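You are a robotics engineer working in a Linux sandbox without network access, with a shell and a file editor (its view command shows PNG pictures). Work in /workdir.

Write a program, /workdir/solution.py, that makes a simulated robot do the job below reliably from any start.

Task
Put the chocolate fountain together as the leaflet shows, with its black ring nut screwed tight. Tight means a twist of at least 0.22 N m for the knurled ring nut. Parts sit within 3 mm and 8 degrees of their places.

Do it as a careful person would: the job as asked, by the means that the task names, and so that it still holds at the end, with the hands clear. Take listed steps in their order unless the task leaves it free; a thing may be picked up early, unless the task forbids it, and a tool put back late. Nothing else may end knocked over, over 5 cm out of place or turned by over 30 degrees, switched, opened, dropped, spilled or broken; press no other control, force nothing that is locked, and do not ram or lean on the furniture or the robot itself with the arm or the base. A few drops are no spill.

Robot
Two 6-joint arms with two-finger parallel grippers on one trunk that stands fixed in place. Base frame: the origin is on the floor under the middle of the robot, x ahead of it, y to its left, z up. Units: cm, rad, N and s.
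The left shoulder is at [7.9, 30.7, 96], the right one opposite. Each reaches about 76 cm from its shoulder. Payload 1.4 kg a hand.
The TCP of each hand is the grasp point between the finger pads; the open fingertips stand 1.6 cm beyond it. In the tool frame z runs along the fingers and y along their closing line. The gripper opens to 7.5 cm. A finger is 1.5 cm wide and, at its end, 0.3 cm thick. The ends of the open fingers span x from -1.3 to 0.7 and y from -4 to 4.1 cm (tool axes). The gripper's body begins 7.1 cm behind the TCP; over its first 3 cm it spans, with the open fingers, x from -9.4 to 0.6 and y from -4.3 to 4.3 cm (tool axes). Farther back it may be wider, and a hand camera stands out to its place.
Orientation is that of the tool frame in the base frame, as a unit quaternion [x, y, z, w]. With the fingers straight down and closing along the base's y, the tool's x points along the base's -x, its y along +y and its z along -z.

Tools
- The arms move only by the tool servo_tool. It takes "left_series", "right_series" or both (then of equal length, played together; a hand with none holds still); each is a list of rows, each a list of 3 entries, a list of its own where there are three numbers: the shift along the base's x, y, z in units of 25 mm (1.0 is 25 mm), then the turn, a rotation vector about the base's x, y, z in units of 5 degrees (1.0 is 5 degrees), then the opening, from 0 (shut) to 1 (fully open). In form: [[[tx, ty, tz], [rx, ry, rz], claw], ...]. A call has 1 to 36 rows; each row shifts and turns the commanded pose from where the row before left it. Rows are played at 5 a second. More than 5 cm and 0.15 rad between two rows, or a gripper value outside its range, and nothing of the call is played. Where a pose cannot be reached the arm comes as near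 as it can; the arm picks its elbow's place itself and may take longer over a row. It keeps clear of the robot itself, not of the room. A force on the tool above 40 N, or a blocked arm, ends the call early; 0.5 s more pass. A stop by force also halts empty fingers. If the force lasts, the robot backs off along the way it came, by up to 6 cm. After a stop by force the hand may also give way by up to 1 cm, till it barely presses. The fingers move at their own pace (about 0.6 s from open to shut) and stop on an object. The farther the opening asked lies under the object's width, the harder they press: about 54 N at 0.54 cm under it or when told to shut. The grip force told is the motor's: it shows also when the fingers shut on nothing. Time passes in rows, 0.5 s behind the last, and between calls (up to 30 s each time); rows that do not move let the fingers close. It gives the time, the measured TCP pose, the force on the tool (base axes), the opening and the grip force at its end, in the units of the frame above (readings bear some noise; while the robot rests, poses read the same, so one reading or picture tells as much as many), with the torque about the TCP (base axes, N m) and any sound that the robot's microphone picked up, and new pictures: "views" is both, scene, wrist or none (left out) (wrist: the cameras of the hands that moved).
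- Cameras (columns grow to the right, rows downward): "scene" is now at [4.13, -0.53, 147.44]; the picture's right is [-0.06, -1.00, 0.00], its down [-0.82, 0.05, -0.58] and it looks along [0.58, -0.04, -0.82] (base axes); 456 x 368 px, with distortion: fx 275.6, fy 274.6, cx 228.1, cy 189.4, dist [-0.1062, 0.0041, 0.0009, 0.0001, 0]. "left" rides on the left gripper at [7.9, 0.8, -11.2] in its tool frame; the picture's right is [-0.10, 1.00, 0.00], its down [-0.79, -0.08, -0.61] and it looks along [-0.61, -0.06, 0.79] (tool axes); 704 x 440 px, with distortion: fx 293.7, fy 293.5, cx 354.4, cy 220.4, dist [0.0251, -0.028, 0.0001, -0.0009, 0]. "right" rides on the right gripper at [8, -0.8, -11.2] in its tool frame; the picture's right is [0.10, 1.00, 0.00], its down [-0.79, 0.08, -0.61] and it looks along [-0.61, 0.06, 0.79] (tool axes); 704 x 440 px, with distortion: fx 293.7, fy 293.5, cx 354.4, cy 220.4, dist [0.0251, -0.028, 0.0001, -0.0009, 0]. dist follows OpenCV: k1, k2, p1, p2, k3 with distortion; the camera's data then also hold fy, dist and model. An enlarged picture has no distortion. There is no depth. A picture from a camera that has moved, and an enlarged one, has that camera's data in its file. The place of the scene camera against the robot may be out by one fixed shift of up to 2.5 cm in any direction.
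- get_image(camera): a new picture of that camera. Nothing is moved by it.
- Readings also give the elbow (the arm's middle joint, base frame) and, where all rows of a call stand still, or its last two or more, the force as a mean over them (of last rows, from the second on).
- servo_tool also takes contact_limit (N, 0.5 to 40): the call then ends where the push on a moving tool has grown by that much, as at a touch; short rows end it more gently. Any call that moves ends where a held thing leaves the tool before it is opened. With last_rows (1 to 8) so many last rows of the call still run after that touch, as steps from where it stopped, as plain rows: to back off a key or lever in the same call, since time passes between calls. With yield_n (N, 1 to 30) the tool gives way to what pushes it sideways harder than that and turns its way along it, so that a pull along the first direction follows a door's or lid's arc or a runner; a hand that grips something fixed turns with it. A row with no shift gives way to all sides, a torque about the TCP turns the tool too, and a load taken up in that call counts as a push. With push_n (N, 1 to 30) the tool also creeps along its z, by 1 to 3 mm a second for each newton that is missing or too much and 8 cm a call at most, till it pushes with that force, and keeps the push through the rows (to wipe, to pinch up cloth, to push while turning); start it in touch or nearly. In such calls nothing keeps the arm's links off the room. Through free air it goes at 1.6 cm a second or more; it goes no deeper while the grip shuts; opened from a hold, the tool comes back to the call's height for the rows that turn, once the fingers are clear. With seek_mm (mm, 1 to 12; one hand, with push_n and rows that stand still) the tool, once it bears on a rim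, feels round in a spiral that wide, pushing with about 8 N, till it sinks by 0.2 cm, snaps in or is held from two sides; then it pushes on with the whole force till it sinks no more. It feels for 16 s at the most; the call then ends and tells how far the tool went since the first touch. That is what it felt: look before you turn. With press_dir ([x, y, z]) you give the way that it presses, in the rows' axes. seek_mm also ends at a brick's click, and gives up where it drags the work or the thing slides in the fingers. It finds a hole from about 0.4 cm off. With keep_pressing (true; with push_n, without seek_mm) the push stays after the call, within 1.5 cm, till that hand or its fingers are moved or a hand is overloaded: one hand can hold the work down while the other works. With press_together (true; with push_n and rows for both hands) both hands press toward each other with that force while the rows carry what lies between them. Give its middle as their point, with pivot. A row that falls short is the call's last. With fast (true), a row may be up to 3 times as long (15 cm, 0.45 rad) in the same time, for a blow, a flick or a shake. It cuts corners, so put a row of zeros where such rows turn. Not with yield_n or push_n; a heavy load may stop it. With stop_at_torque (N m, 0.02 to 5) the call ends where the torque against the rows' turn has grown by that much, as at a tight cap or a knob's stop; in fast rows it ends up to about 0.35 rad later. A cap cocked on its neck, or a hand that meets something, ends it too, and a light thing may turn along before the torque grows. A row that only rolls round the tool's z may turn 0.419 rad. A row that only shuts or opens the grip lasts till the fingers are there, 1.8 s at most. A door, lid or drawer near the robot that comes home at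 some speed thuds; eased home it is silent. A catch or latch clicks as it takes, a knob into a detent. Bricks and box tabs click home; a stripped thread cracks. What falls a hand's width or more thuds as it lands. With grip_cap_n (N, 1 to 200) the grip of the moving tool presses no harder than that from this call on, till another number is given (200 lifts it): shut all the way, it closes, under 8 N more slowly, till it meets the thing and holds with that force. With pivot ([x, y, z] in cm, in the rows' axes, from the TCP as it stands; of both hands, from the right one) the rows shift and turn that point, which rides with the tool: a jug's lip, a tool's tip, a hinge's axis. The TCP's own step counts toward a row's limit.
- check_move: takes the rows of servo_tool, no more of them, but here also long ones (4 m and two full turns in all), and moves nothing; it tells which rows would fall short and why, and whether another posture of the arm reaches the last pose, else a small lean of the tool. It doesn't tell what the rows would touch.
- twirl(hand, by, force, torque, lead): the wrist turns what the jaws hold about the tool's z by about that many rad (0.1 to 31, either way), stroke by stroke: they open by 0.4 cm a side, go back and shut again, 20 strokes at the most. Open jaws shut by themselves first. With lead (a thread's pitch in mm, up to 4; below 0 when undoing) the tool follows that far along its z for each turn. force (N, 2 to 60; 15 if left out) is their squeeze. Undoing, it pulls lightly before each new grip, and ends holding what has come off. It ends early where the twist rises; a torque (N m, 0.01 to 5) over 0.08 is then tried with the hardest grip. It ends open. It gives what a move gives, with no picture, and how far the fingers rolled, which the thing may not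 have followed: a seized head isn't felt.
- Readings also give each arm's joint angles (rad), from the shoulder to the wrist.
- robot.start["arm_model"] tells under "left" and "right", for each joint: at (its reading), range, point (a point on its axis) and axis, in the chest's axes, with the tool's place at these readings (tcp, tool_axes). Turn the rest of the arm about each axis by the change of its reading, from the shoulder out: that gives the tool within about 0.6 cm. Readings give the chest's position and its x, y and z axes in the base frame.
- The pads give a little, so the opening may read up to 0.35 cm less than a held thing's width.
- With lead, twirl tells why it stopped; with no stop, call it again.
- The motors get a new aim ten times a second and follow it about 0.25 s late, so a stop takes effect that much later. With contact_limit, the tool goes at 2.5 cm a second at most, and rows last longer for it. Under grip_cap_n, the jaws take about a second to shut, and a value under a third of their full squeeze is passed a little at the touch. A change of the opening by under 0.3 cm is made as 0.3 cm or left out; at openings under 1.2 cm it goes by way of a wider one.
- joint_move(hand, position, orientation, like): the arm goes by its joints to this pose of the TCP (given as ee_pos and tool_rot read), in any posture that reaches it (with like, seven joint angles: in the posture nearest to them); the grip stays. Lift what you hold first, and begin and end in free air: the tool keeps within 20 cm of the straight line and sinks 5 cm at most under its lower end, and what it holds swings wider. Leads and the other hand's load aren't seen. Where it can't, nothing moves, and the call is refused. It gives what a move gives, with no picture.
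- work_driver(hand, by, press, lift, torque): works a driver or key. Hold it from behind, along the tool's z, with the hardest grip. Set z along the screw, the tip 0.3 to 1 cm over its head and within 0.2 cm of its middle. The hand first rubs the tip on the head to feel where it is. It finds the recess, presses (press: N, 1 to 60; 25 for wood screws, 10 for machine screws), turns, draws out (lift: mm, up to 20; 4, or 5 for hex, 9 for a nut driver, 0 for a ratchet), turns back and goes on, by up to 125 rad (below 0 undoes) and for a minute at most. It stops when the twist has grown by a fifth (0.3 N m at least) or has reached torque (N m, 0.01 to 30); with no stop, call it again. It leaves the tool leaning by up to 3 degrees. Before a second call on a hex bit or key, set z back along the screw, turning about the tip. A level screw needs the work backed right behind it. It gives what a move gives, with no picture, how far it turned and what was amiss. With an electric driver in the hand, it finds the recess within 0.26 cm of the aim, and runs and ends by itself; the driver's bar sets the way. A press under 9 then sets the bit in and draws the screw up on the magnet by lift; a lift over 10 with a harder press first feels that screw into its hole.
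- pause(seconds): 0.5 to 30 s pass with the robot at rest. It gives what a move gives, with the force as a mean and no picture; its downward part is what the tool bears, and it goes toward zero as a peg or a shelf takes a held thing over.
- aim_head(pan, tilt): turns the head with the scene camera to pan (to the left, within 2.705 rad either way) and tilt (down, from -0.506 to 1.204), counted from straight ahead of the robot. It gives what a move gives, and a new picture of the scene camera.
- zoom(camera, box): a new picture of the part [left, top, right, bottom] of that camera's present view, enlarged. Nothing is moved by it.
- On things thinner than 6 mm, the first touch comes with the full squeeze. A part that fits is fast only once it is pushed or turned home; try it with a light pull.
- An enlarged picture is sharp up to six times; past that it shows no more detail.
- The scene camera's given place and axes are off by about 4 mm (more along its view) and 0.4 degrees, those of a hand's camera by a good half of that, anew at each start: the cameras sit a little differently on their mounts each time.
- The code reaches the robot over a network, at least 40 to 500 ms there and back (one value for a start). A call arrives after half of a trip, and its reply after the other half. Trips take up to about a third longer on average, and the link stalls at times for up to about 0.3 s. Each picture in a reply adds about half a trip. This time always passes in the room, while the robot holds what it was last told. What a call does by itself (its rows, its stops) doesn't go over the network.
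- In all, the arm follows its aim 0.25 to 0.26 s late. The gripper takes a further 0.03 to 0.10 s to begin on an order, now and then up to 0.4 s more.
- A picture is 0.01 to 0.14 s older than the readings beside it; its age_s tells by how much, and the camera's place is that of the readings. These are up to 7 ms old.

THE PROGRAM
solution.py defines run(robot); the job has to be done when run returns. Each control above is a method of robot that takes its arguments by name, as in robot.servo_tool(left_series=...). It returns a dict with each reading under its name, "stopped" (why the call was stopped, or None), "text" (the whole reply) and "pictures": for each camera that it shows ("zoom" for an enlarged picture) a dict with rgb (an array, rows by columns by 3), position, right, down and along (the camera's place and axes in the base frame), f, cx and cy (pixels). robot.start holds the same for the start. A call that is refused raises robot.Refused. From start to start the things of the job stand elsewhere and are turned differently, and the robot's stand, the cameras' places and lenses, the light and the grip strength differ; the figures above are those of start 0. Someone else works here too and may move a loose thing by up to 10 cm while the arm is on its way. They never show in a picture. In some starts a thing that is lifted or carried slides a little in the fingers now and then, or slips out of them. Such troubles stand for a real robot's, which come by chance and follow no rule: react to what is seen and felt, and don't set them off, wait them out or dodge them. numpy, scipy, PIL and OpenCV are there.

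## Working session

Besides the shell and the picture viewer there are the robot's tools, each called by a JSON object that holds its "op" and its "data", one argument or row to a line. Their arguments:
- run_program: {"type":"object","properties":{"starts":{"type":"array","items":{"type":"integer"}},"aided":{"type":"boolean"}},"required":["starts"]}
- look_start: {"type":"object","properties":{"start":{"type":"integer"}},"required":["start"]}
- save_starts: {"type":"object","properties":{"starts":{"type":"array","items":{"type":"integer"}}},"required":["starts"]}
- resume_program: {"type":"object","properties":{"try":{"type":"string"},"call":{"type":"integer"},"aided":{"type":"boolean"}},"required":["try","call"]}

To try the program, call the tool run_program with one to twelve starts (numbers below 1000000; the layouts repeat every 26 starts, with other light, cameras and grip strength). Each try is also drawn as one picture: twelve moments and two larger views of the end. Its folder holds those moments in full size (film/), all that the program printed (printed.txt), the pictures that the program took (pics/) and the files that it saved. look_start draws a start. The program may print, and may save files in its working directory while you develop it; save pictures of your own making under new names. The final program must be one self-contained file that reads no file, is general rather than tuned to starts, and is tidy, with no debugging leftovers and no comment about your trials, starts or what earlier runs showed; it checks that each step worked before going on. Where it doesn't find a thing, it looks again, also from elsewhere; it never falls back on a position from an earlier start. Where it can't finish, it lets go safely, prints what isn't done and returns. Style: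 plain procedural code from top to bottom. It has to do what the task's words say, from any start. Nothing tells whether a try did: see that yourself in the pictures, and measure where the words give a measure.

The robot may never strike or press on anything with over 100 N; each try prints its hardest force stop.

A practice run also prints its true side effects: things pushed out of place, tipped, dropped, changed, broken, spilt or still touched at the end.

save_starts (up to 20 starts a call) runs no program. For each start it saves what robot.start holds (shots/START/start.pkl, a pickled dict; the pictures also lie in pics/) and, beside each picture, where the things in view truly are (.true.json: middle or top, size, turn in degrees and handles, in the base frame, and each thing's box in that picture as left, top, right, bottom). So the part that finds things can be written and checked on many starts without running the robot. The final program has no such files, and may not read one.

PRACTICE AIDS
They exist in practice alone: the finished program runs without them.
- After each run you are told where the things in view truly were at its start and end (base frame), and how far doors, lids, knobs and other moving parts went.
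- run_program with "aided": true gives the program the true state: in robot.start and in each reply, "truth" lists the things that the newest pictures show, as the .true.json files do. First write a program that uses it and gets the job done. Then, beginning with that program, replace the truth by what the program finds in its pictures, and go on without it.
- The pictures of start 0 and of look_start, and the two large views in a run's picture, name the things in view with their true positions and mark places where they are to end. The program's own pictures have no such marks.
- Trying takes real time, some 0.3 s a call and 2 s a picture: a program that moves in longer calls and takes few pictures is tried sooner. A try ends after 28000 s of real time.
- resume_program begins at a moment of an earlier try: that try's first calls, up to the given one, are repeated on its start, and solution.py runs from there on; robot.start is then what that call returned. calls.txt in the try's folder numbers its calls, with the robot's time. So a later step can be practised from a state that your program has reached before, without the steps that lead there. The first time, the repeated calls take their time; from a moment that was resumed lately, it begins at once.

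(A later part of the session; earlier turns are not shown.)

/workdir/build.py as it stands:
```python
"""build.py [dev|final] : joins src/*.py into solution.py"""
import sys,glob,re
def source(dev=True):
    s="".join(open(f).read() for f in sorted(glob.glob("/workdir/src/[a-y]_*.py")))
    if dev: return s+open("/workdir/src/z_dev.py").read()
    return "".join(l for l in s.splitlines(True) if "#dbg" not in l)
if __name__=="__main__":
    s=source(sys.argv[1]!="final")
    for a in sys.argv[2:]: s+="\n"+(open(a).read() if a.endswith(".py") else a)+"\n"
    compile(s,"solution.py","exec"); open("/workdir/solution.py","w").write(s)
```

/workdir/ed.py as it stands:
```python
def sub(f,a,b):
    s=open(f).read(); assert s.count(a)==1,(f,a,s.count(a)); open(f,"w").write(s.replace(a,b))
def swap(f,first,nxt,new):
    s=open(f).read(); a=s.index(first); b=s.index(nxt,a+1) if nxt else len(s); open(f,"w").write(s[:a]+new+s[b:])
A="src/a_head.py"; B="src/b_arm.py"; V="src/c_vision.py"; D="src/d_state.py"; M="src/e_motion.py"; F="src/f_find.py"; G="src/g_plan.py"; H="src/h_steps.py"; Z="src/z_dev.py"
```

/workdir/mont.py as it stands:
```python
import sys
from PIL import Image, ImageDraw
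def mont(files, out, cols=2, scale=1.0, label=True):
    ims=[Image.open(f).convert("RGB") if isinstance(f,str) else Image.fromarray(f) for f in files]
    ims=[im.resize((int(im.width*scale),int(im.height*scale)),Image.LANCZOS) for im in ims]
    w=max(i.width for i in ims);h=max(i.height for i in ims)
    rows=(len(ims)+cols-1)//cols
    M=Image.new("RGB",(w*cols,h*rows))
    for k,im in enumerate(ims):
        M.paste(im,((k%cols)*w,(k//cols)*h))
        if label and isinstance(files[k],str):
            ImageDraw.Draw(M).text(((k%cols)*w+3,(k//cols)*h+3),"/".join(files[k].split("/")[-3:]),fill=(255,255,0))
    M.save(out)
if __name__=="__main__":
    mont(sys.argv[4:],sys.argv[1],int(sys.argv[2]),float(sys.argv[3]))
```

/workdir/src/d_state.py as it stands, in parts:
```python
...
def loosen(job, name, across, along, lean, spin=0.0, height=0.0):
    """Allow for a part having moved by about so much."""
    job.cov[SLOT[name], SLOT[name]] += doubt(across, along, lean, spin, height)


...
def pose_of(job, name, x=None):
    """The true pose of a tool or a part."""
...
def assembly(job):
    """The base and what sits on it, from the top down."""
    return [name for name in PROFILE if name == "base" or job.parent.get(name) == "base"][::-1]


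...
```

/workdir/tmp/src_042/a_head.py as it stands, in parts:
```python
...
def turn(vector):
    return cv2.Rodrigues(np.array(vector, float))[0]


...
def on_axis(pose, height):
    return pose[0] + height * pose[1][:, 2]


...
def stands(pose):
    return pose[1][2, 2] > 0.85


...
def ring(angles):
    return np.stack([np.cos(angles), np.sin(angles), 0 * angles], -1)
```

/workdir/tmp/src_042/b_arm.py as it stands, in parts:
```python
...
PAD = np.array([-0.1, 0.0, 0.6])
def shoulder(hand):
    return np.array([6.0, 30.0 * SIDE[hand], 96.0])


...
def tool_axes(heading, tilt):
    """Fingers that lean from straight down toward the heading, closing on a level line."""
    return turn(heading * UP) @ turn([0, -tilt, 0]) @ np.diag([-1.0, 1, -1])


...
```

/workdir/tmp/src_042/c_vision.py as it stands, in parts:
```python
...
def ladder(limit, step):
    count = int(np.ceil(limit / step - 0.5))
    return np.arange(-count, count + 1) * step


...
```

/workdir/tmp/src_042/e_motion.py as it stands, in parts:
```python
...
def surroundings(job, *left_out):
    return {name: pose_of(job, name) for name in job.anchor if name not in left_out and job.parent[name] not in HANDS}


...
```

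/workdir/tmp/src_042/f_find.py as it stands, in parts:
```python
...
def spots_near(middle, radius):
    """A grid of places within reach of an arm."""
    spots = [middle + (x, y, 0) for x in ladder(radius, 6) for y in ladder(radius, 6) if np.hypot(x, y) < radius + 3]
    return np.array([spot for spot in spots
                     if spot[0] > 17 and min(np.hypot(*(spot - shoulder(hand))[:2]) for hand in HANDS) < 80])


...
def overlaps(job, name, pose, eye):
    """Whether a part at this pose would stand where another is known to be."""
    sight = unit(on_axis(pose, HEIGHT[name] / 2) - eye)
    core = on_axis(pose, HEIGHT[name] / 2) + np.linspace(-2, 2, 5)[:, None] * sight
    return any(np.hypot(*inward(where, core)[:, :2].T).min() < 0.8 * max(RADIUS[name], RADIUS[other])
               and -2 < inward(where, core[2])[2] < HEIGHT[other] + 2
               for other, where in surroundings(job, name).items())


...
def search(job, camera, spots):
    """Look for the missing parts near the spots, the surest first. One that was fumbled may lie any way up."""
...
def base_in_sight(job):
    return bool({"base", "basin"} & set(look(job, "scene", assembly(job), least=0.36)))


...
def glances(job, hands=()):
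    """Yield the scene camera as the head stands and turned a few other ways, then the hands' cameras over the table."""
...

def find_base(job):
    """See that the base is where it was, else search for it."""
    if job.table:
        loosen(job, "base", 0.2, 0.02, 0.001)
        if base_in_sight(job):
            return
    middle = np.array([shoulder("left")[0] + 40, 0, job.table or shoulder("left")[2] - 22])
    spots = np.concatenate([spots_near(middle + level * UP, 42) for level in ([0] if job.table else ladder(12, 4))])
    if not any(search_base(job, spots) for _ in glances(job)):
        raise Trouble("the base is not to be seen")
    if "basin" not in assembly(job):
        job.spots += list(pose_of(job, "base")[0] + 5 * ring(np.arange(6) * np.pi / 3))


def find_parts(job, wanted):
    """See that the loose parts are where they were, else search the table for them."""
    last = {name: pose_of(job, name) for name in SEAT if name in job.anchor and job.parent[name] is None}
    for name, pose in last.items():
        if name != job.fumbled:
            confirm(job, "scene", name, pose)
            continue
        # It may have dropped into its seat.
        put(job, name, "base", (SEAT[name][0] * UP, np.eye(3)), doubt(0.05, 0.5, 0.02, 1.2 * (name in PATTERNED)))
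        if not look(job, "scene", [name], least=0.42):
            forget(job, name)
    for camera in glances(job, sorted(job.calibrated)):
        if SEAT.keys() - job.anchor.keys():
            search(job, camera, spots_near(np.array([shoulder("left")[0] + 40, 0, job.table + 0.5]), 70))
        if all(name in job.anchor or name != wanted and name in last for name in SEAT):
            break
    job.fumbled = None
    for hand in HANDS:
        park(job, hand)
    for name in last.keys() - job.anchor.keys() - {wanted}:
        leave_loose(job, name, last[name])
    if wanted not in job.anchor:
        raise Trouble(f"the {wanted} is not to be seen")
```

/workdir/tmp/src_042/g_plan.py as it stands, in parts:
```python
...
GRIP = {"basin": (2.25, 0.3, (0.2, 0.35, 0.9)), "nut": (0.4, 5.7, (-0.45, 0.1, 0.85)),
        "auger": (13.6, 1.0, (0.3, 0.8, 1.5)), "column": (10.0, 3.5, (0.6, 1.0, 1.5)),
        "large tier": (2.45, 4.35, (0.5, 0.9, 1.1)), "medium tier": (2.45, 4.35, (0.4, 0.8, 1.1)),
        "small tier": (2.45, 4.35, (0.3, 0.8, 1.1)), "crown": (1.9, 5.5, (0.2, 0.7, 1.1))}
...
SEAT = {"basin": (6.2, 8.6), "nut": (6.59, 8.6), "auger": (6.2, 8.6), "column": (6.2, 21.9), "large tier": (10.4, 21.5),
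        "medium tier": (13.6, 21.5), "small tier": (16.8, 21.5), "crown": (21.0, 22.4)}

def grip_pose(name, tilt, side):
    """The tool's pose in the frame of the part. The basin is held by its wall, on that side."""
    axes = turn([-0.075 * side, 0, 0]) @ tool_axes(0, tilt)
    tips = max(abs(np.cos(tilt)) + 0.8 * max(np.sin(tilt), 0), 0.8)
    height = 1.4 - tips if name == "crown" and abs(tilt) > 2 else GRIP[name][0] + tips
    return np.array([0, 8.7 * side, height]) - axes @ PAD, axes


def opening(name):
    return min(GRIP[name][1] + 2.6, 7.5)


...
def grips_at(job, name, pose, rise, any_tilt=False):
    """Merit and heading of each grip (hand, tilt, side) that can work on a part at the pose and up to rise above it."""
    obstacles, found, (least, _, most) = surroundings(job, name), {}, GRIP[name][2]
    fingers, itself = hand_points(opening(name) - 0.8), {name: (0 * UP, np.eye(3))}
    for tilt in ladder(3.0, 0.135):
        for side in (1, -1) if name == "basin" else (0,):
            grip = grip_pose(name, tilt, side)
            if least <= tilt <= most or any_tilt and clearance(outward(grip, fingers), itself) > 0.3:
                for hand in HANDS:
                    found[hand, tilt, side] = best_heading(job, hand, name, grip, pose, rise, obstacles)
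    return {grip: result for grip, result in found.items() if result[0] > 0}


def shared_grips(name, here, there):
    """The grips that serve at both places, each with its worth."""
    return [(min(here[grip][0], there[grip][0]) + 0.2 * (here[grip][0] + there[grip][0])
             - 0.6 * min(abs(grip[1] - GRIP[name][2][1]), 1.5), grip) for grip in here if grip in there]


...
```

{"op": "run_program", "data": {
  "starts": [47,40,100,103,104,107,108,113,114,115,116,121]
}}

```text
start 47: the program ran to its end; ended at 1045 s after 688 calls; force stops 0; side effects: none; picture: runs/042_start47/film.png
truly, at the start (base frame, cm): fountain base middle [47.0, 22.6, 78.3], turned 90.0 degrees; fountain basin middle [50.7, 49.8, 76.7], turned -95.0 degrees; fountain auger middle [48.5, -15.9, 82.8], turned -88.0 degrees; fountain column middle [61.0, -11.9, 83.1], turned 66.0 degrees; large fountain tier middle [61.7, 0.9, 76.8], turned 83.0 degrees; medium fountain tier middle [30.7, -1.3, 77.0], turned -23.0 degrees; small fountain tier middle [30.6, -14.8, 76.9], turned -15.0 degrees; fountain crown middle [37.5, 60.9, 76.6], turned -51.0 degrees; knurled ring nut middle [30.5, 52.2, 75.7], turned -40.0 degrees; green draining board middle [45.9, 50.2, 74.5], turned -95.0 degrees; green peg board middle [46.8, -8.4, 75.3], turned -88.0 degrees
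truly, at the end (base frame, cm): fountain base middle [47.0, 22.6, 78.3], turned 89.0 degrees; fountain basin middle [46.7, 22.6, 81.9], turned -123.0 degrees; fountain auger middle [46.7, 22.6, 88.0], turned -31.0 degrees; fountain column middle [46.7, 22.6, 88.3], turned 99.0 degrees; large fountain tier middle [46.7, 22.6, 86.5], turned 77.0 degrees; medium fountain tier middle [46.7, 22.7, 89.7], turned 50.0 degrees; small fountain tier middle [46.7, 22.7, 92.9], turned 71.0 degrees; fountain crown middle [46.7, 22.6, 96.6], turned -106.0 degrees; knurled ring nut middle [46.7, 22.6, 81.4], turned -155.0 degrees; green draining board middle [45.9, 50.2, 74.5], turned -95.0 degrees
basin: the left arm was stopped: stopped in row 5 (left hand): the held thing left the tool; the commanded pose is now the measured one
The fountain is together and its nut is tight.

start 40: the program ran to its end; ended at 1103 s after 692 calls; force stops 0; side effects: none; picture: runs/042_start40/film.png
truly, at the start (base frame, cm): fountain base middle [46.9, 14.4, 78.3], turned -89.0 degrees; fountain basin middle [55.6, 53.9, 76.7], turned -113.0 degrees; fountain auger middle [53.8, -21.1, 82.8], turned -92.0 degrees; fountain column middle [66.4, -19.2, 83.1], turned -3.0 degrees; large fountain tier middle [61.1, -4.9, 77.1], turned 52.0 degrees; medium fountain tier middle [37.9, -2.0, 76.7], turned 155.0 degrees; small fountain tier middle [35.5, -20.9, 76.8], turned 92.0 degrees; fountain crown middle [35.2, 55.4, 76.2], turned -136.0 degrees; knurled ring nut middle [37.0, 35.9, 75.8], turned -51.0 degrees; green draining board middle [50.1, 43.4, 74.5], turned -86.0 degrees
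truly, at the end (base frame, cm): fountain base middle [46.8, 14.4, 78.3], turned -90.0 degrees; fountain basin middle [47.2, 14.3, 81.9], turned -156.0 degrees; fountain auger middle [47.1, 14.4, 88.0], turned -34.0 degrees; fountain column middle [47.2, 14.4, 88.3], turned 27.0 degrees; large fountain tier middle [47.2, 14.4, 86.5], turned 56.0 degrees; medium fountain tier middle [47.2, 14.4, 89.7], turned -179.0 degrees; small fountain tier middle [47.2, 14.4, 92.9], turned 168.0 degrees; fountain crown middle [47.1, 14.4, 96.6], turned 147.0 degrees; knurled ring nut middle [47.1, 14.4, 81.4], turned 151.0 degrees
auger: the right arm was stopped: stopped in row 5 (right hand): the held thing left the tool; the commanded pose is now the measured one
The fountain is together and its nut is tight.

start 100: the program ran to its end; ended at 951 s after 629 calls; force stops 0; side effects: none; picture: runs/042_start100/film.png
truly, at the start (base frame, cm): fountain base middle [47.7, 14.7, 78.3], turned -85.0 degrees; fountain basin middle [58.1, 45.6, 76.7], turned -172.0 degrees; fountain auger middle [55.0, -22.3, 82.8], turned -95.0 degrees; fountain column middle [62.3, -19.7, 83.1], turned 162.0 degrees; large fountain tier middle [65.4, -7.3, 77.1], turned 121.0 degrees; medium fountain tier middle [44.3, -11.1, 77.1], turned 33.0 degrees; small fountain tier middle [42.5, -24.3, 77.1], turned -3.0 degrees; fountain crown middle [41.2, 32.5, 76.6], turned 24.0 degrees; knurled ring nut middle [52.2, 31.0, 75.8], turned 92.0 degrees; green draining board middle [53.0, 43.5, 74.5], turned -82.0 degrees
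truly, at the end (base frame, cm): fountain base middle [47.8, 14.8, 78.3], turned -86.0 degrees; fountain basin middle [48.1, 14.9, 81.9], turned 147.0 degrees; fountain auger middle [48.1, 14.9, 88.0], turned -32.0 degrees; fountain column middle [48.1, 14.9, 88.3], turned -162.0 degrees; large fountain tier middle [48.1, 14.9, 86.5], turned 138.0 degrees; medium fountain tier middle [48.1, 14.8, 89.7], turned 60.0 degrees; small fountain tier middle [48.1, 14.9, 92.9], turned 34.0 degrees; fountain crown middle [48.1, 14.9, 96.6], turned 23.0 degrees; knurled ring nut middle [48.1, 14.9, 81.4], turned 42.0 degrees
The fountain is together and its nut is tight.

start 103: the program ran to its end; ended at 895 s after 602 calls; force stops 0; side effects: none; picture: runs/042_start103/film.png
truly, at the start (base frame, cm): fountain base middle [32.8, 10.2, 78.3], turned 147.0 degrees; fountain basin middle [44.0, 49.7, 76.7], turned 107.0 degrees; fountain auger middle [42.6, -25.0, 82.8], turned -90.0 degrees; fountain column middle [66.8, -15.8, 82.1], turned 179.0 degrees; large fountain tier middle [48.6, -12.5, 77.1], turned -90.0 degrees; medium fountain tier middle [30.3, -11.4, 77.1], turned -22.0 degrees; small fountain tier middle [28.4, -25.8, 77.1], turned -141.0 degrees; fountain crown middle [27.9, 49.6, 76.3], turned -139.0 degrees; knurled ring nut middle [45.3, 33.6, 75.8], turned -67.0 degrees; green peg board middle [41.1, -17.5, 75.3], turned -90.0 degrees; green draining board middle [41.6, 38.1, 74.5], turned -80.0 degrees
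truly, at the end (base frame, cm): fountain base middle [32.8, 10.1, 78.3], turned 146.0 degrees; fountain basin middle [32.7, 9.9, 81.9], turned 56.0 degrees; fountain auger middle [32.6, 9.9, 88.0], turned -36.0 degrees; fountain column middle [32.6, 9.9, 88.3], turned -136.0 degrees; large fountain tier middle [32.6, 9.9, 86.5], turned -55.0 degrees; medium fountain tier middle [32.7, 9.9, 89.7], turned -36.0 degrees; small fountain tier middle [32.7, 9.9, 92.9], turned -111.0 degrees; fountain crown middle [32.7, 9.8, 96.6], turned 110.0 degrees; knurled ring nut middle [32.6, 9.9, 81.4], turned -114.0 degrees; green draining board middle [41.6, 38.1, 74.5], turned -80.0 degrees
The fountain is together and its nut is tight.

start 104: the program ran to its end; ended at 1183 s after 614 calls; force stops 0; side effects: none; picture: runs/042_start104/film.png
truly, at the start (base frame, cm): fountain base middle [45.9, -1.3, 78.3], turned -111.0 degrees; fountain basin middle [59.4, 28.8, 76.7], turned -88.0 degrees; fountain auger middle [57.4, -37.9, 82.8], turned -86.0 degrees; fountain column middle [77.2, -35.1, 82.1], turned -124.0 degrees; large fountain tier middle [63.4, -21.5, 77.1], turned -3.0 degrees; medium fountain tier middle [44.2, -26.1, 77.1], turned 12.0 degrees; small fountain tier middle [40.4, -41.6, 76.8], turned 161.0 degrees; fountain crown middle [44.8, 37.3, 76.6], turned 21.0 degrees; knurled ring nut middle [40.1, 20.8, 75.8], turned 113.0 degrees; green draining board middle [54.6, 28.7, 74.5], turned -88.0 degrees; green peg board middle [55.4, -30.5, 75.3], turned -86.0 degrees
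truly, at the end (base frame, cm): fountain base middle [45.9, -1.3, 78.3], turned -111.0 degrees; fountain basin middle [46.1, -1.4, 81.9], turned -129.0 degrees; fountain auger middle [46.2, -1.4, 88.0], turned 9.0 degrees; fountain column middle [46.2, -1.4, 88.3], turned -72.0 degrees; large fountain tier middle [46.2, -1.3, 86.5], turned 48.0 degrees; medium fountain tier middle [46.2, -1.3, 89.7], turned 42.0 degrees; small fountain tier middle [46.2, -1.3, 92.9], turned -99.0 degrees; fountain crown middle [46.1, -1.4, 96.6], turned -29.0 degrees; knurled ring nut middle [46.1, -1.4, 81.4], turned 85.0 degrees
The fountain is together and its nut is tight.

start 107: the program ran to its end; ended at 1173 s after 620 calls; force stops 0; side effects: none; picture: runs/042_start107/film.png
truly, at the start (base frame, cm): fountain base middle [34.5, 7.3, 78.3], turned 117.0 degrees; fountain basin middle [46.7, 31.0, 76.7], turned -63.0 degrees; fountain auger middle [43.2, -34.1, 82.8], turned -96.0 degrees; fountain column middle [57.7, -7.3, 82.1], turned -168.0 degrees; large fountain tier middle [54.5, -27.6, 77.1], turned 166.0 degrees; medium fountain tier middle [28.0, -15.3, 76.8], turned 11.0 degrees; small fountain tier middle [31.4, -32.7, 77.1], turned 95.0 degrees; fountain crown middle [29.2, 46.9, 76.1], turned 29.0 degrees; knurled ring nut middle [26.9, 26.3, 75.8], turned 129.0 degrees; green peg board middle [42.4, -26.5, 75.3], turned -96.0 degrees; green draining board middle [41.1, 32.5, 74.5], turned -90.0 degrees
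truly, at the end (base frame, cm): fountain base middle [34.4, 7.3, 78.3], turned 115.0 degrees; fountain basin middle [34.2, 7.2, 81.9], turned -97.0 degrees; fountain auger middle [34.2, 7.2, 88.0], turned -6.0 degrees; fountain column middle [34.2, 7.2, 88.3], turned -139.0 degrees; large fountain tier middle [34.2, 7.3, 86.5], turned -144.0 degrees; medium fountain tier middle [34.2, 7.3, 89.7], turned -37.0 degrees; small fountain tier middle [34.2, 7.3, 92.9], turned 87.0 degrees; fountain crown middle [34.2, 7.2, 96.6], turned -78.0 degrees; knurled ring nut middle [34.2, 7.2, 81.4], turned 150.0 degrees
The fountain is together and its nut is tight.

start 108: the program ran to its end; ended at 1029 s after 572 calls; force stops 0; side effects: none; picture: runs/042_start108/film.png
truly, at the start (base frame, cm): fountain base middle [41.1, -2.2, 78.3], turned -104.0 degrees; fountain basin middle [44.8, 19.2, 76.7], turned -95.0 degrees; fountain auger middle [41.7, -34.8, 82.8], turned -92.0 degrees; fountain column middle [60.9, -34.2, 82.1], turned -152.0 degrees; large fountain tier middle [52.9, -21.1, 77.1], turned -110.0 degrees; medium fountain tier middle [27.1, -21.7, 77.1], turned 145.0 degrees; small fountain tier middle [30.4, -40.4, 76.9], turned 125.0 degrees; fountain crown middle [29.9, 39.3, 76.6], turned -125.0 degrees; knurled ring nut middle [25.9, 17.6, 75.4], turned 43.0 degrees; green peg board middle [40.5, -27.3, 75.3], turned -92.0 degrees; green draining board middle [42.5, 27.5, 74.5], turned -95.0 degrees
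truly, at the end (base frame, cm): fountain base middle [41.1, -2.2, 78.3], turned -104.0 degrees; fountain basin middle [41.4, -2.3, 81.9], turned -109.0 degrees; fountain auger middle [41.4, -2.3, 88.0], turned -45.0 degrees; fountain column middle [73.5, -32.3, 75.9], turned -80.0 degrees; large fountain tier middle [52.9, -21.1, 77.1], turned -110.0 degrees; medium fountain tier middle [27.1, -21.7, 77.1], turned 145.0 degrees; small fountain tier middle [30.4, -40.4, 76.9], turned 125.0 degrees; fountain crown middle [29.9, 39.3, 76.6], turned -125.0 degrees; knurled ring nut middle [41.4, -2.3, 81.4], turned -14.0 degrees
column: the right arm was stopped: stopped in row 12 (right hand): the held thing left the tool; the commanded pose is now the measured one
column: no hand can bring the column to its seat
column: the left camera does not find the column
column: no hand can bring the column to its seat
column: the left camera does not find the column
column: no hand can bring the column to its seat
column: the left camera does not find the column
column: no hand can bring the column to its seat
Stopped, giving up on the column. Not done: put the column on, put the large tier on, put the medium tier on, put the small tier on, put the crown on, check the finished fountain

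start 113: the program ran to its end; ended at 179 s after 356 calls; force stops 0; side effects: none; picture: runs/042_start113/film.png
truly, at the start (base frame, cm): fountain base middle [43.7, 11.8, 78.3], turned 37.0 degrees; fountain basin middle [46.6, 37.7, 76.7], turned -96.0 degrees; fountain auger middle [42.6, -25.0, 82.8], turned -90.0 degrees; fountain column middle [61.6, -18.0, 82.1], turned 99.0 degrees; large fountain tier middle [49.1, -8.4, 77.1], turned -14.0 degrees; medium fountain tier middle [34.3, -12.9, 77.1], turned 8.0 degrees; small fountain tier middle [27.1, -31.7, 76.7], turned 91.0 degrees; fountain crown middle [32.5, 50.8, 76.6], turned -52.0 degrees; knurled ring nut middle [25.0, 33.6, 75.5], turned -36.0 degrees; green peg board middle [41.1, -17.5, 75.3], turned -90.0 degrees; green draining board middle [41.8, 38.2, 74.5], turned -96.0 degrees
truly, at the end (base frame, cm): fountain base middle [43.7, 11.8, 78.3], turned 37.0 degrees; fountain basin middle [43.5, 12.0, 81.9], turned -144.0 degrees; fountain auger middle [42.6, -25.0, 82.8], turned -90.0 degrees; fountain column middle [61.6, -18.0, 82.1], turned 99.0 degrees; large fountain tier middle [49.1, -8.4, 77.1], turned -14.0 degrees; medium fountain tier middle [34.3, -12.9, 77.1], turned 8.0 degrees; small fountain tier middle [27.1, -31.7, 76.7], turned 91.0 degrees; fountain crown middle [32.5, 50.8, 76.6], turned -52.0 degrees; knurled ring nut middle [25.0, 33.6, 75.5], turned -36.0 degrees; green draining board middle [41.8, 38.2, 74.5], turned -96.0 degrees
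basin: the basin is not in the fingers as it should be
basin: the left arm was stopped: stopped in row 1 (left hand): the held thing left the tool; the commanded pose is now the measured one
basin: the base is not to be seen
basin: the base is not to be seen
basin: the base is not to be seen
basin: the base is not to be seen
basin: the base is not to be seen
basin: the base is not to be seen
Stopped, giving up on the basin. Not done: put the basin on, put the nut on, screw the nut tight, put the auger on, put the column on, put the large tier on, put the medium tier on, put the small tier on, put the crown on, check the finished fountain

start 114: the program ran to its end; ended at 1270 s after 694 calls; force stops 0; side effects: none; picture: runs/042_start114/film.png
truly, at the start (base frame, cm): fountain base middle [50.9, 17.5, 78.3], turned -14.0 degrees; fountain basin middle [55.0, 54.4, 76.7], turned -175.0 degrees; fountain auger middle [51.7, -18.2, 82.8], turned -90.0 degrees; fountain column middle [72.2, -20.7, 82.1], turned -91.0 degrees; large fountain tier middle [64.6, -2.4, 76.9], turned 47.0 degrees; medium fountain tier middle [38.9, -6.2, 77.1], turned -91.0 degrees; small fountain tier middle [35.5, -19.1, 77.1], turned 93.0 degrees; fountain crown middle [40.4, 43.6, 76.6], turned -144.0 degrees; knurled ring nut middle [57.2, 37.5, 75.8], turned 82.0 degrees; green draining board middle [51.2, 47.0, 74.5], turned -85.0 degrees
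truly, at the end (base frame, cm): fountain base middle [50.8, 17.5, 78.3], turned -15.0 degrees; fountain basin middle [50.9, 17.8, 81.9], turned 141.0 degrees; fountain auger middle [50.9, 17.8, 88.0], turned -15.0 degrees; fountain column middle [50.9, 17.8, 88.3], turned -51.0 degrees; large fountain tier middle [50.9, 17.9, 86.5], turned 67.0 degrees; medium fountain tier middle [51.0, 17.8, 89.7], turned -50.0 degrees; small fountain tier middle [51.0, 17.8, 92.9], turned 134.0 degrees; fountain crown middle [50.9, 17.8, 96.6], turned 179.0 degrees; knurled ring nut middle [50.9, 17.8, 81.4], turned 51.0 degrees
medium tier: the left arm was stopped: stopped in row 8 (left hand): the held thing left the tool; the commanded pose is now the measured one
The fountain is together and its nut is tight.

start 115: the program ran to its end; ended at 1075 s after 644 calls; force stops 0; side effects: none; picture: runs/042_start115/film.png
truly, at the start (base frame, cm): fountain base middle [56.1, 13.6, 78.3], turned 92.0 degrees; fountain basin middle [57.9, 37.9, 76.7], turned 78.0 degrees; fountain auger middle [51.4, -19.8, 82.8], turned -90.0 degrees; fountain column middle [76.6, -18.3, 82.1], turned 100.0 degrees; large fountain tier middle [63.9, -7.4, 77.1], turned 16.0 degrees; medium fountain tier middle [37.4, -1.1, 76.9], turned 139.0 degrees; small fountain tier middle [42.4, -16.8, 77.1], turned 101.0 degrees; fountain crown middle [43.5, 55.8, 76.3], turned -141.0 degrees; knurled ring nut middle [38.1, 37.7, 75.8], turned 162.0 degrees
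truly, at the end (base frame, cm): fountain base middle [56.2, 13.6, 78.3], turned 91.0 degrees; fountain basin middle [55.9, 13.6, 81.9], turned 49.0 degrees; fountain auger middle [55.9, 13.6, 88.0], turned -29.0 degrees; fountain column middle [55.9, 13.6, 88.3], turned 134.0 degrees; large fountain tier middle [55.9, 13.6, 86.5], turned 33.0 degrees; medium fountain tier middle [55.9, 13.6, 89.7], turned 166.0 degrees; small fountain tier middle [56.0, 13.5, 92.9], turned 135.0 degrees; fountain crown middle [55.9, 13.6, 96.6], turned 154.0 degrees; knurled ring nut middle [55.9, 13.6, 81.4], turned 123.0 degrees
The fountain is together and its nut is tight.

start 116: the program ran to its end; ended at 956 s after 618 calls; force stops 0; side effects: none; picture: runs/042_start116/film.png
truly, at the start (base frame, cm): fountain base middle [44.7, 11.8, 78.3], turned 60.0 degrees; fountain basin middle [50.8, 37.6, 76.7], turned 80.0 degrees; fountain auger middle [45.9, -23.1, 82.8], turned -93.0 degrees; fountain column middle [66.7, -20.3, 82.1], turned -118.0 degrees; large fountain tier middle [58.7, -7.4, 76.9], turned -94.0 degrees; medium fountain tier middle [31.9, -22.8, 77.1], turned -141.0 degrees; small fountain tier middle [54.8, -29.9, 76.9], turned -38.0 degrees; fountain crown middle [30.1, 47.1, 76.6], turned 145.0 degrees; knurled ring nut middle [29.6, 29.0, 75.6], turned 23.0 degrees; green draining board middle [44.6, 37.8, 74.5], turned -85.0 degrees; green peg board middle [44.8, -15.5, 75.3], turned -93.0 degrees
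truly, at the end (base frame, cm): fountain base middle [44.7, 11.8, 78.3], turned 59.0 degrees; fountain basin middle [44.5, 12.0, 81.9], turned 40.0 degrees; fountain auger middle [44.4, 12.0, 88.0], turned -61.0 degrees; fountain column middle [44.4, 12.0, 88.3], turned -90.0 degrees; large fountain tier middle [44.4, 12.0, 86.5], turned -69.0 degrees; medium fountain tier middle [44.5, 12.0, 89.7], turned -102.0 degrees; small fountain tier middle [44.4, 12.0, 92.9], turned 22.0 degrees; fountain crown middle [44.5, 12.0, 96.6], turned 38.0 degrees; knurled ring nut middle [44.4, 12.0, 81.4], turned -99.0 degrees; green draining board middle [44.6, 37.8, 74.5], turned -85.0 degrees
The fountain is together and its nut is tight.

start 121: the program ran to its end; ended at 966 s after 633 calls; force stops 0; side effects: none; picture: runs/042_start121/film.png
truly, at the start (base frame, cm): fountain base middle [53.4, 17.1, 78.3], turned -126.0 degrees; fountain basin middle [56.5, 47.4, 76.7], turned -176.0 degrees; fountain auger middle [52.5, -18.9, 82.8], turned -90.0 degrees; fountain column middle [70.6, -14.3, 82.1], turned -89.0 degrees; large fountain tier middle [58.5, -6.4, 77.1], turned -90.0 degrees; medium fountain tier middle [40.0, -2.5, 77.1], turned -135.0 degrees; small fountain tier middle [42.0, -21.6, 77.1], turned -179.0 degrees; fountain crown middle [37.6, 54.7, 76.6], turned -151.0 degrees; knurled ring nut middle [36.6, 33.5, 75.7], turned -121.0 degrees; green draining board middle [51.4, 43.8, 74.5], turned -86.0 degrees
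truly, at the end (base frame, cm): fountain base middle [53.4, 17.1, 78.3], turned -126.0 degrees; fountain basin middle [53.7, 16.9, 81.9], turned 155.0 degrees; fountain auger middle [53.6, 16.9, 88.0], turned -66.0 degrees; fountain column middle [53.7, 16.9, 88.3], turned -57.0 degrees; large fountain tier middle [53.7, 16.9, 86.5], turned -71.0 degrees; medium fountain tier middle [53.7, 17.0, 89.7], turned -107.0 degrees; small fountain tier middle [53.7, 16.9, 92.9], turned -141.0 degrees; fountain crown middle [53.6, 16.9, 96.6], turned 155.0 degrees; knurled ring nut middle [53.6, 17.0, 81.4], turned 169.0 degrees
The fountain is together and its nut is tight.
```

View /workdir/runs/042_start113/film.png

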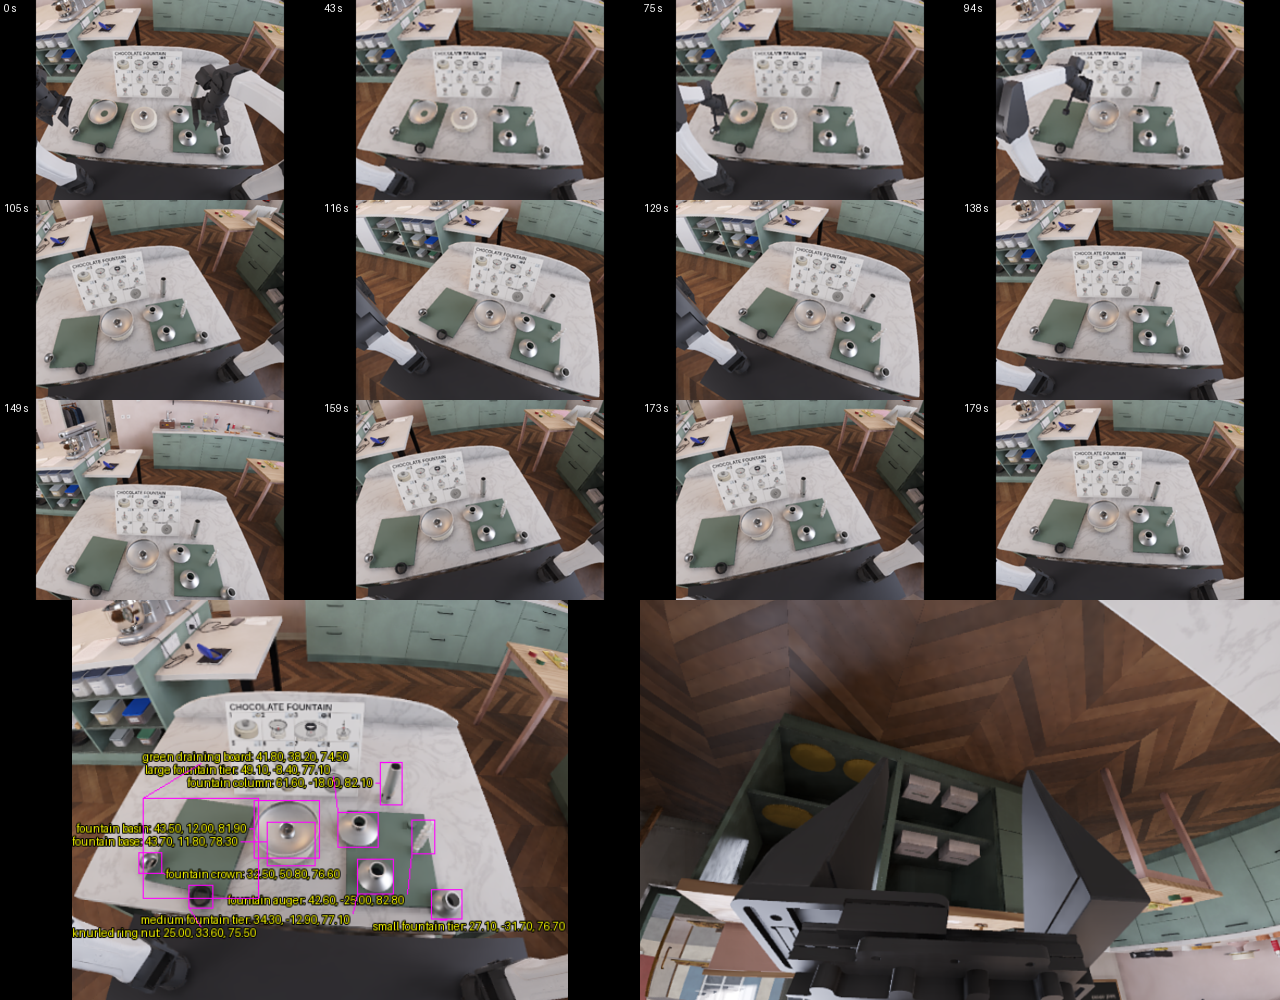

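View /workdir/runs/042_start108/film.png

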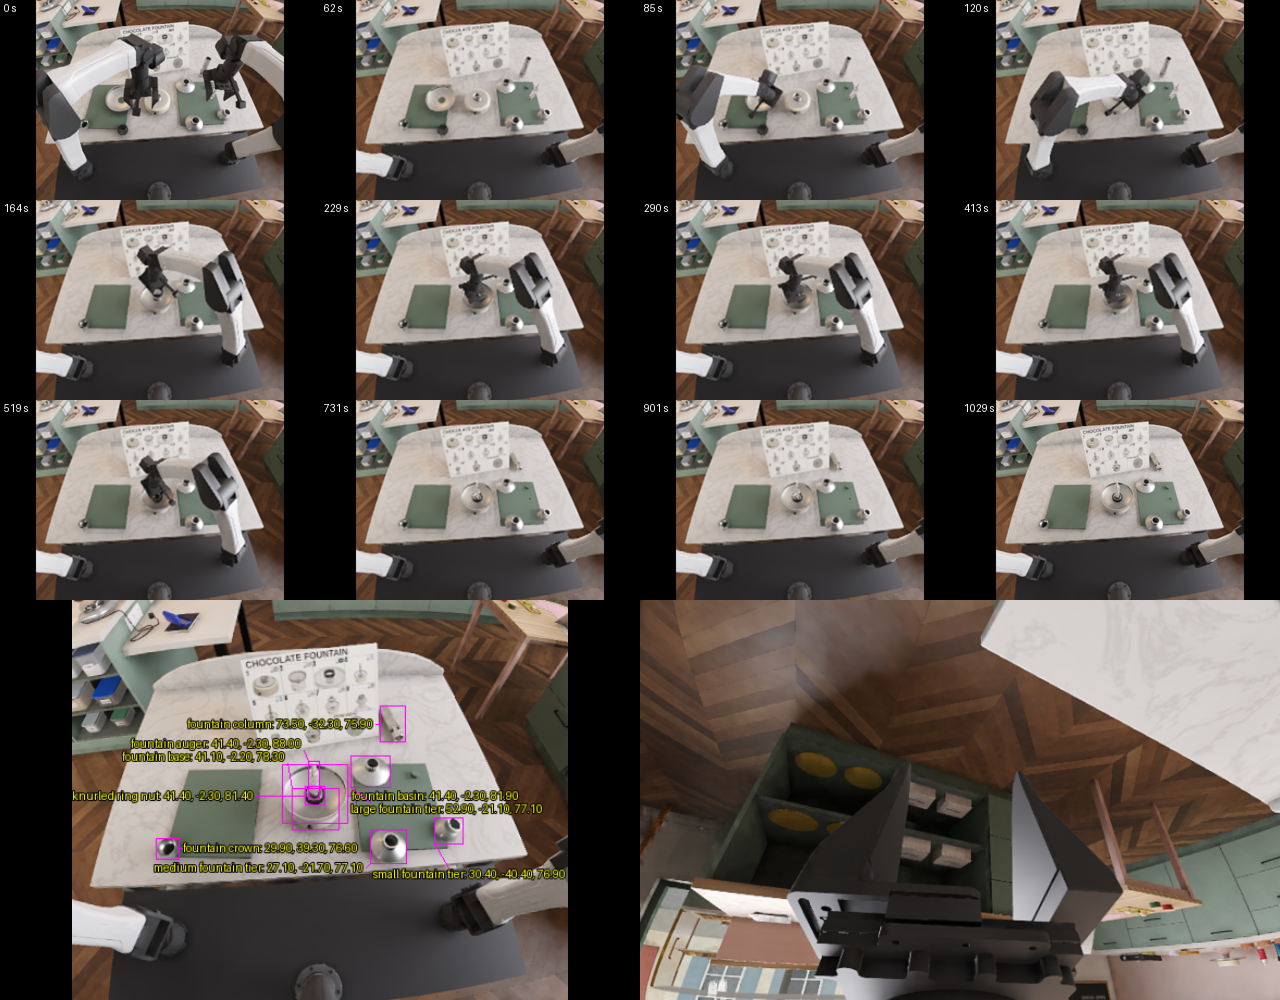

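```bash
cd /workdir; cp solution.py tmp/final_042.py; rm -rf tmp/src_042; cp -r src tmp/src_042; awk '$1>50 && $1<125 {printf "%s:%s:%s ", $1,$2,substr($4,1,2)}' runs/042_start113/calls.txt
```

```text
51:77.3:se 52:78.5:se 53:80.0:se 54:81.6:se 55:83.1:se 56:83.2:zo 57:87.6:se 58:87.7:zo 59:88.4:zo 60:88.8:zo 61:89.5:zo 62:90.0:zo 63:90.3:zo 64:92.3:se 65:94.1:se 66:99.2:se 67:99.3:zo 68:99.4:zo 69:99.5:zo 70:99.6:zo 71:99.8:zo 72:99.9:zo 73:100.0:zo 74:100.1:zo 75:100.2:zo 76:100.3:zo 77:102.3:ai 78:102.4:zo 79:102.5:zo 80:102.6:zo 81:102.7:zo 82:102.8:zo 83:102.9:zo 84:103.0:zo 85:103.1:zo 86:103.2:zo 87:105.3:ai 88:105.4:zo 89:105.5:zo 90:105.6:zo 91:105.7:zo 92:105.8:zo 93:105.9:zo 94:106.0:zo 95:106.1:zo 96:106.2:zo 97:108.2:ai 98:108.3:zo 99:108.4:zo 100:108.5:zo 101:108.6:zo 102:108.7:zo 103:108.8:zo 104:110.8:ai 105:110.9:zo 106:111.0:zo 107:111.1:zo 108:111.2:zo 109:111.3:zo 110:111.4:zo 111:111.5:zo 112:111.6:zo 113:111.8:zo 114:112.5:zo 115:112.8:zo 116:112.9:zo 117:113.0:zo 118:113.1:zo 119:113.2:zo 120:113.3:zo 121:113.4:zo 122:113.5:zo 123:113.6:zo 124:115.6:ai 
```

```bash
cd /workdir && cat > pv.py <<'EOF'
"""pv.py RUN cols scale call... : montage of the zoom pictures of these calls"""
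import glob,sys
from mont import mont
r="runs/"+sys.argv[1]
fs=sorted(glob.glob(r+"/pics/*_zoom.png"),key=lambda f:int(f.split("/")[-1].split("_")[0]))
m=dict(zip([int(c[0]) for c in map(str.split,open(r+"/calls.txt")) if c[3]=="zoom"],fs))
mont([m[int(k)] for k in sys.argv[4:]],"tmp/m.png",int(sys.argv[2]),float(sys.argv[3]))
EOF
python pv.py 042_start113 3 0.7 56 58 59 62 63 67
```

```text
(no output)
```

View /workdir/tmp/m.png

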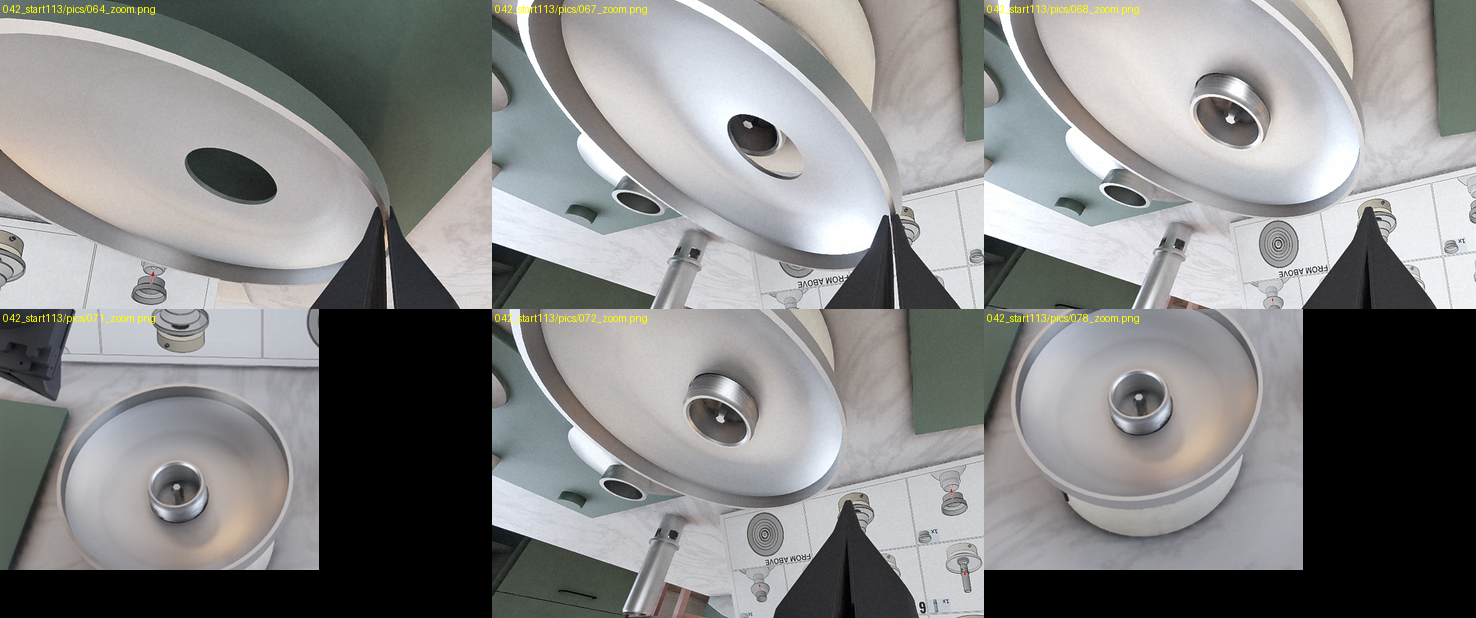

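```bash
cd /workdir && python - <<'EOF'
exec(open("ed.py").read())
sub(F,'''def find_base(job):
    """See that the base is where it was, else search for it."""
    if job.table:
        loosen(job, "base", 0.2, 0.02, 0.001)
        if base_in_sight(job):
            return
''','''def basin_fell_on_base(job):
    loose = "basin" in job.anchor and job.parent["basin"] is None
    return loose and np.hypot(*(pose_of(job, "basin")[0] - pose_of(job, "base")[0])[:2]) < 14


def find_base(job):
    """See that the base is where it was, else search for it."""
    if job.table:
        loosen(job, "base", 0.2, 0.02, 0.001)
        if base_in_sight(job) or basin_fell_on_base(job):
            return
''')
sub(F,'''    """Whether a part at this pose would stand where another is known to be."""
''','''    """Whether a part at this pose would stand where another is. One that was fumbled may lie on the fountain."""
''')
sub(F,'''               for other, where in surroundings(job, name).items())''','''               for other, where in surroundings(job, name, *assembly(job) * (name == job.fumbled)).items())''')
sub(F,'''    for camera in glances(job, sorted(job.calibrated)):
        if SEAT.keys() - job.anchor.keys():
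            search(job, camera, spots_near(np.array([shoulder("left")[0] + 40, 0, job.table + 0.5]), 70))
''','''    spots = spots_near(np.array([shoulder("left")[0] + 40, 0, job.table + 0.5]), 70)
    if job.fumbled:
        spots = np.r_[spots, on_axis(pose_of(job, "base"), 6.8) + 4.5 * ring(np.arange(6) * np.pi / 3)]
    for camera in glances(job, sorted(job.calibrated)):
        if SEAT.keys() - job.anchor.keys():
            search(job, camera, spots)
''')
swap(G,'def grip_pose','def opening','''def grip_pose(name, tilt, side):
    """The tool's pose in the frame of the part. The side is that of the basin's wall, or an end of the column."""
    wall, end = (side, 0) if name == "basin" else (0, side)
    axes = turn([-0.075 * wall, 0, 0]) @ tool_axes(0, tilt)
    tips = max(abs(np.cos(tilt)) + 0.8 * max(np.sin(tilt), 0), 0.8)
    height = 1.4 - tips if name == "crown" and abs(tilt) > 2 else GRIP[name][0] + tips + {0: 0, 1: 3, -1: -8.7}[end]
    return np.array([0, 8.7 * wall, height]) - axes @ PAD, axes


''')
sub(G,'''    for tilt in ladder(3.0, 0.135):
        for side in (1, -1) if name == "basin" else (0,):
''','''    sides = (1, -1) if name == "basin" else (0, 1, -1) if name == "column" and not stands(pose) else (0,)
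    for tilt in ladder(3.0, 0.135):
        for side in sides:
''')
sub(G,'''min(abs(grip[1] - GRIP[name][2][1]), 1.5), grip) for''','''min(abs(grip[1] - GRIP[name][2][1]), 1.5) - 0.2 * abs(grip[2]), grip) for''')
EOF
python build.py dev && awk 'length>120 && !/#dbg/' src/[a-h]*.py
```

```text
             - 0.6 * min(abs(grip[1] - GRIP[name][2][1]), 1.5) - 0.2 * abs(grip[2]), grip) for grip in here if grip in there]
```

{"op": "run_program", "data": {
  "starts": [108,113],
  "aided": true
}}

```text
start 108: the program ran to its end; ended at 984 s after 615 calls; force stops 0; side effects: none; picture: runs/043_start108/film.png
truly, at the start (base frame, cm): fountain base middle [41.1, -2.2, 78.3], turned -104.0 degrees; fountain basin middle [44.8, 19.2, 76.7], turned -95.0 degrees; fountain auger middle [41.7, -34.8, 82.8], turned -92.0 degrees; fountain column middle [60.9, -34.2, 82.1], turned -152.0 degrees; large fountain tier middle [52.9, -21.1, 77.1], turned -110.0 degrees; medium fountain tier middle [27.1, -21.7, 77.1], turned 145.0 degrees; small fountain tier middle [30.4, -40.4, 76.9], turned 125.0 degrees; fountain crown middle [29.9, 39.3, 76.6], turned -125.0 degrees; knurled ring nut middle [25.9, 17.6, 75.4], turned 43.0 degrees; green peg board middle [40.5, -27.3, 75.3], turned -92.0 degrees; green draining board middle [42.5, 27.5, 74.5], turned -95.0 degrees
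truly, at the end (base frame, cm): fountain base middle [41.1, -2.3, 78.3], turned -104.0 degrees; fountain basin middle [41.3, -2.4, 81.9], turned -109.0 degrees; fountain auger middle [41.3, -2.3, 88.0], turned -44.0 degrees; fountain column middle [41.4, -2.3, 88.3], turned -107.0 degrees; large fountain tier middle [41.4, -2.3, 86.5], turned -83.0 degrees; medium fountain tier middle [41.4, -2.4, 89.7], turned -179.0 degrees; small fountain tier middle [41.4, -2.3, 92.9], turned -121.0 degrees; fountain crown middle [41.3, -2.3, 96.6], turned 116.0 degrees; knurled ring nut middle [41.4, -2.3, 81.4], turned -84.0 degrees
  982 FINAL basin -0.01 nut 0.02 auger 0.01 colum 0.02 large -0.03 mediu -0.04 small -0.03 crown -0.02
The fountain is together and its nut is tight.
sim 982 s, looks 177

start 113: the program ran to its end; ended at 1081 s after 729 calls; force stops 1, the hardest at 40 N; side effects: none; picture: runs/043_start113/film.png
truly, at the start (base frame, cm): fountain base middle [43.7, 11.8, 78.3], turned 37.0 degrees; fountain basin middle [46.6, 37.7, 76.7], turned -96.0 degrees; fountain auger middle [42.6, -25.0, 82.8], turned -90.0 degrees; fountain column middle [61.6, -18.0, 82.1], turned 99.0 degrees; large fountain tier middle [49.1, -8.4, 77.1], turned -14.0 degrees; medium fountain tier middle [34.3, -12.9, 77.1], turned 8.0 degrees; small fountain tier middle [27.1, -31.7, 76.7], turned 91.0 degrees; fountain crown middle [32.5, 50.8, 76.6], turned -52.0 degrees; knurled ring nut middle [25.0, 33.6, 75.5], turned -36.0 degrees; green peg board middle [41.1, -17.5, 75.3], turned -90.0 degrees; green draining board middle [41.8, 38.2, 74.5], turned -96.0 degrees
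truly, at the end (base frame, cm): fountain base middle [43.7, 11.8, 78.3], turned 37.0 degrees; fountain basin middle [43.6, 12.1, 81.9], turned -138.0 degrees; fountain auger middle [43.5, 12.1, 88.0], turned -23.0 degrees; fountain column middle [43.5, 12.1, 88.3], turned 128.0 degrees; large fountain tier middle [43.5, 12.0, 86.5], turned -5.0 degrees; medium fountain tier middle [43.6, 12.1, 89.7], turned 37.0 degrees; small fountain tier middle [43.6, 12.0, 92.9], turned 148.0 degrees; fountain crown middle [43.5, 12.0, 96.6], turned -139.0 degrees; knurled ring nut middle [43.5, 12.1, 81.4], turned -12.0 degrees; green draining board middle [41.8, 38.2, 74.5], turned -96.0 degrees
large tier: the left arm was stopped: stopped in row 2 (left hand): the force on the tool passed its limit at 40 N (the readings are from after the stop); the commanded pose is now the measured one
  747 TROUBLE 
medium tier: the left camera does not find the medium tier
  829 TROUBLE 
 1079 FINAL basin -0.01 nut 0.02 auger 0.02 colum 0.03 large -0.07 mediu 0.01 small -0.01 crown -0.01
The fountain is together and its nut is tight.
sim 1079 s, looks 202
```

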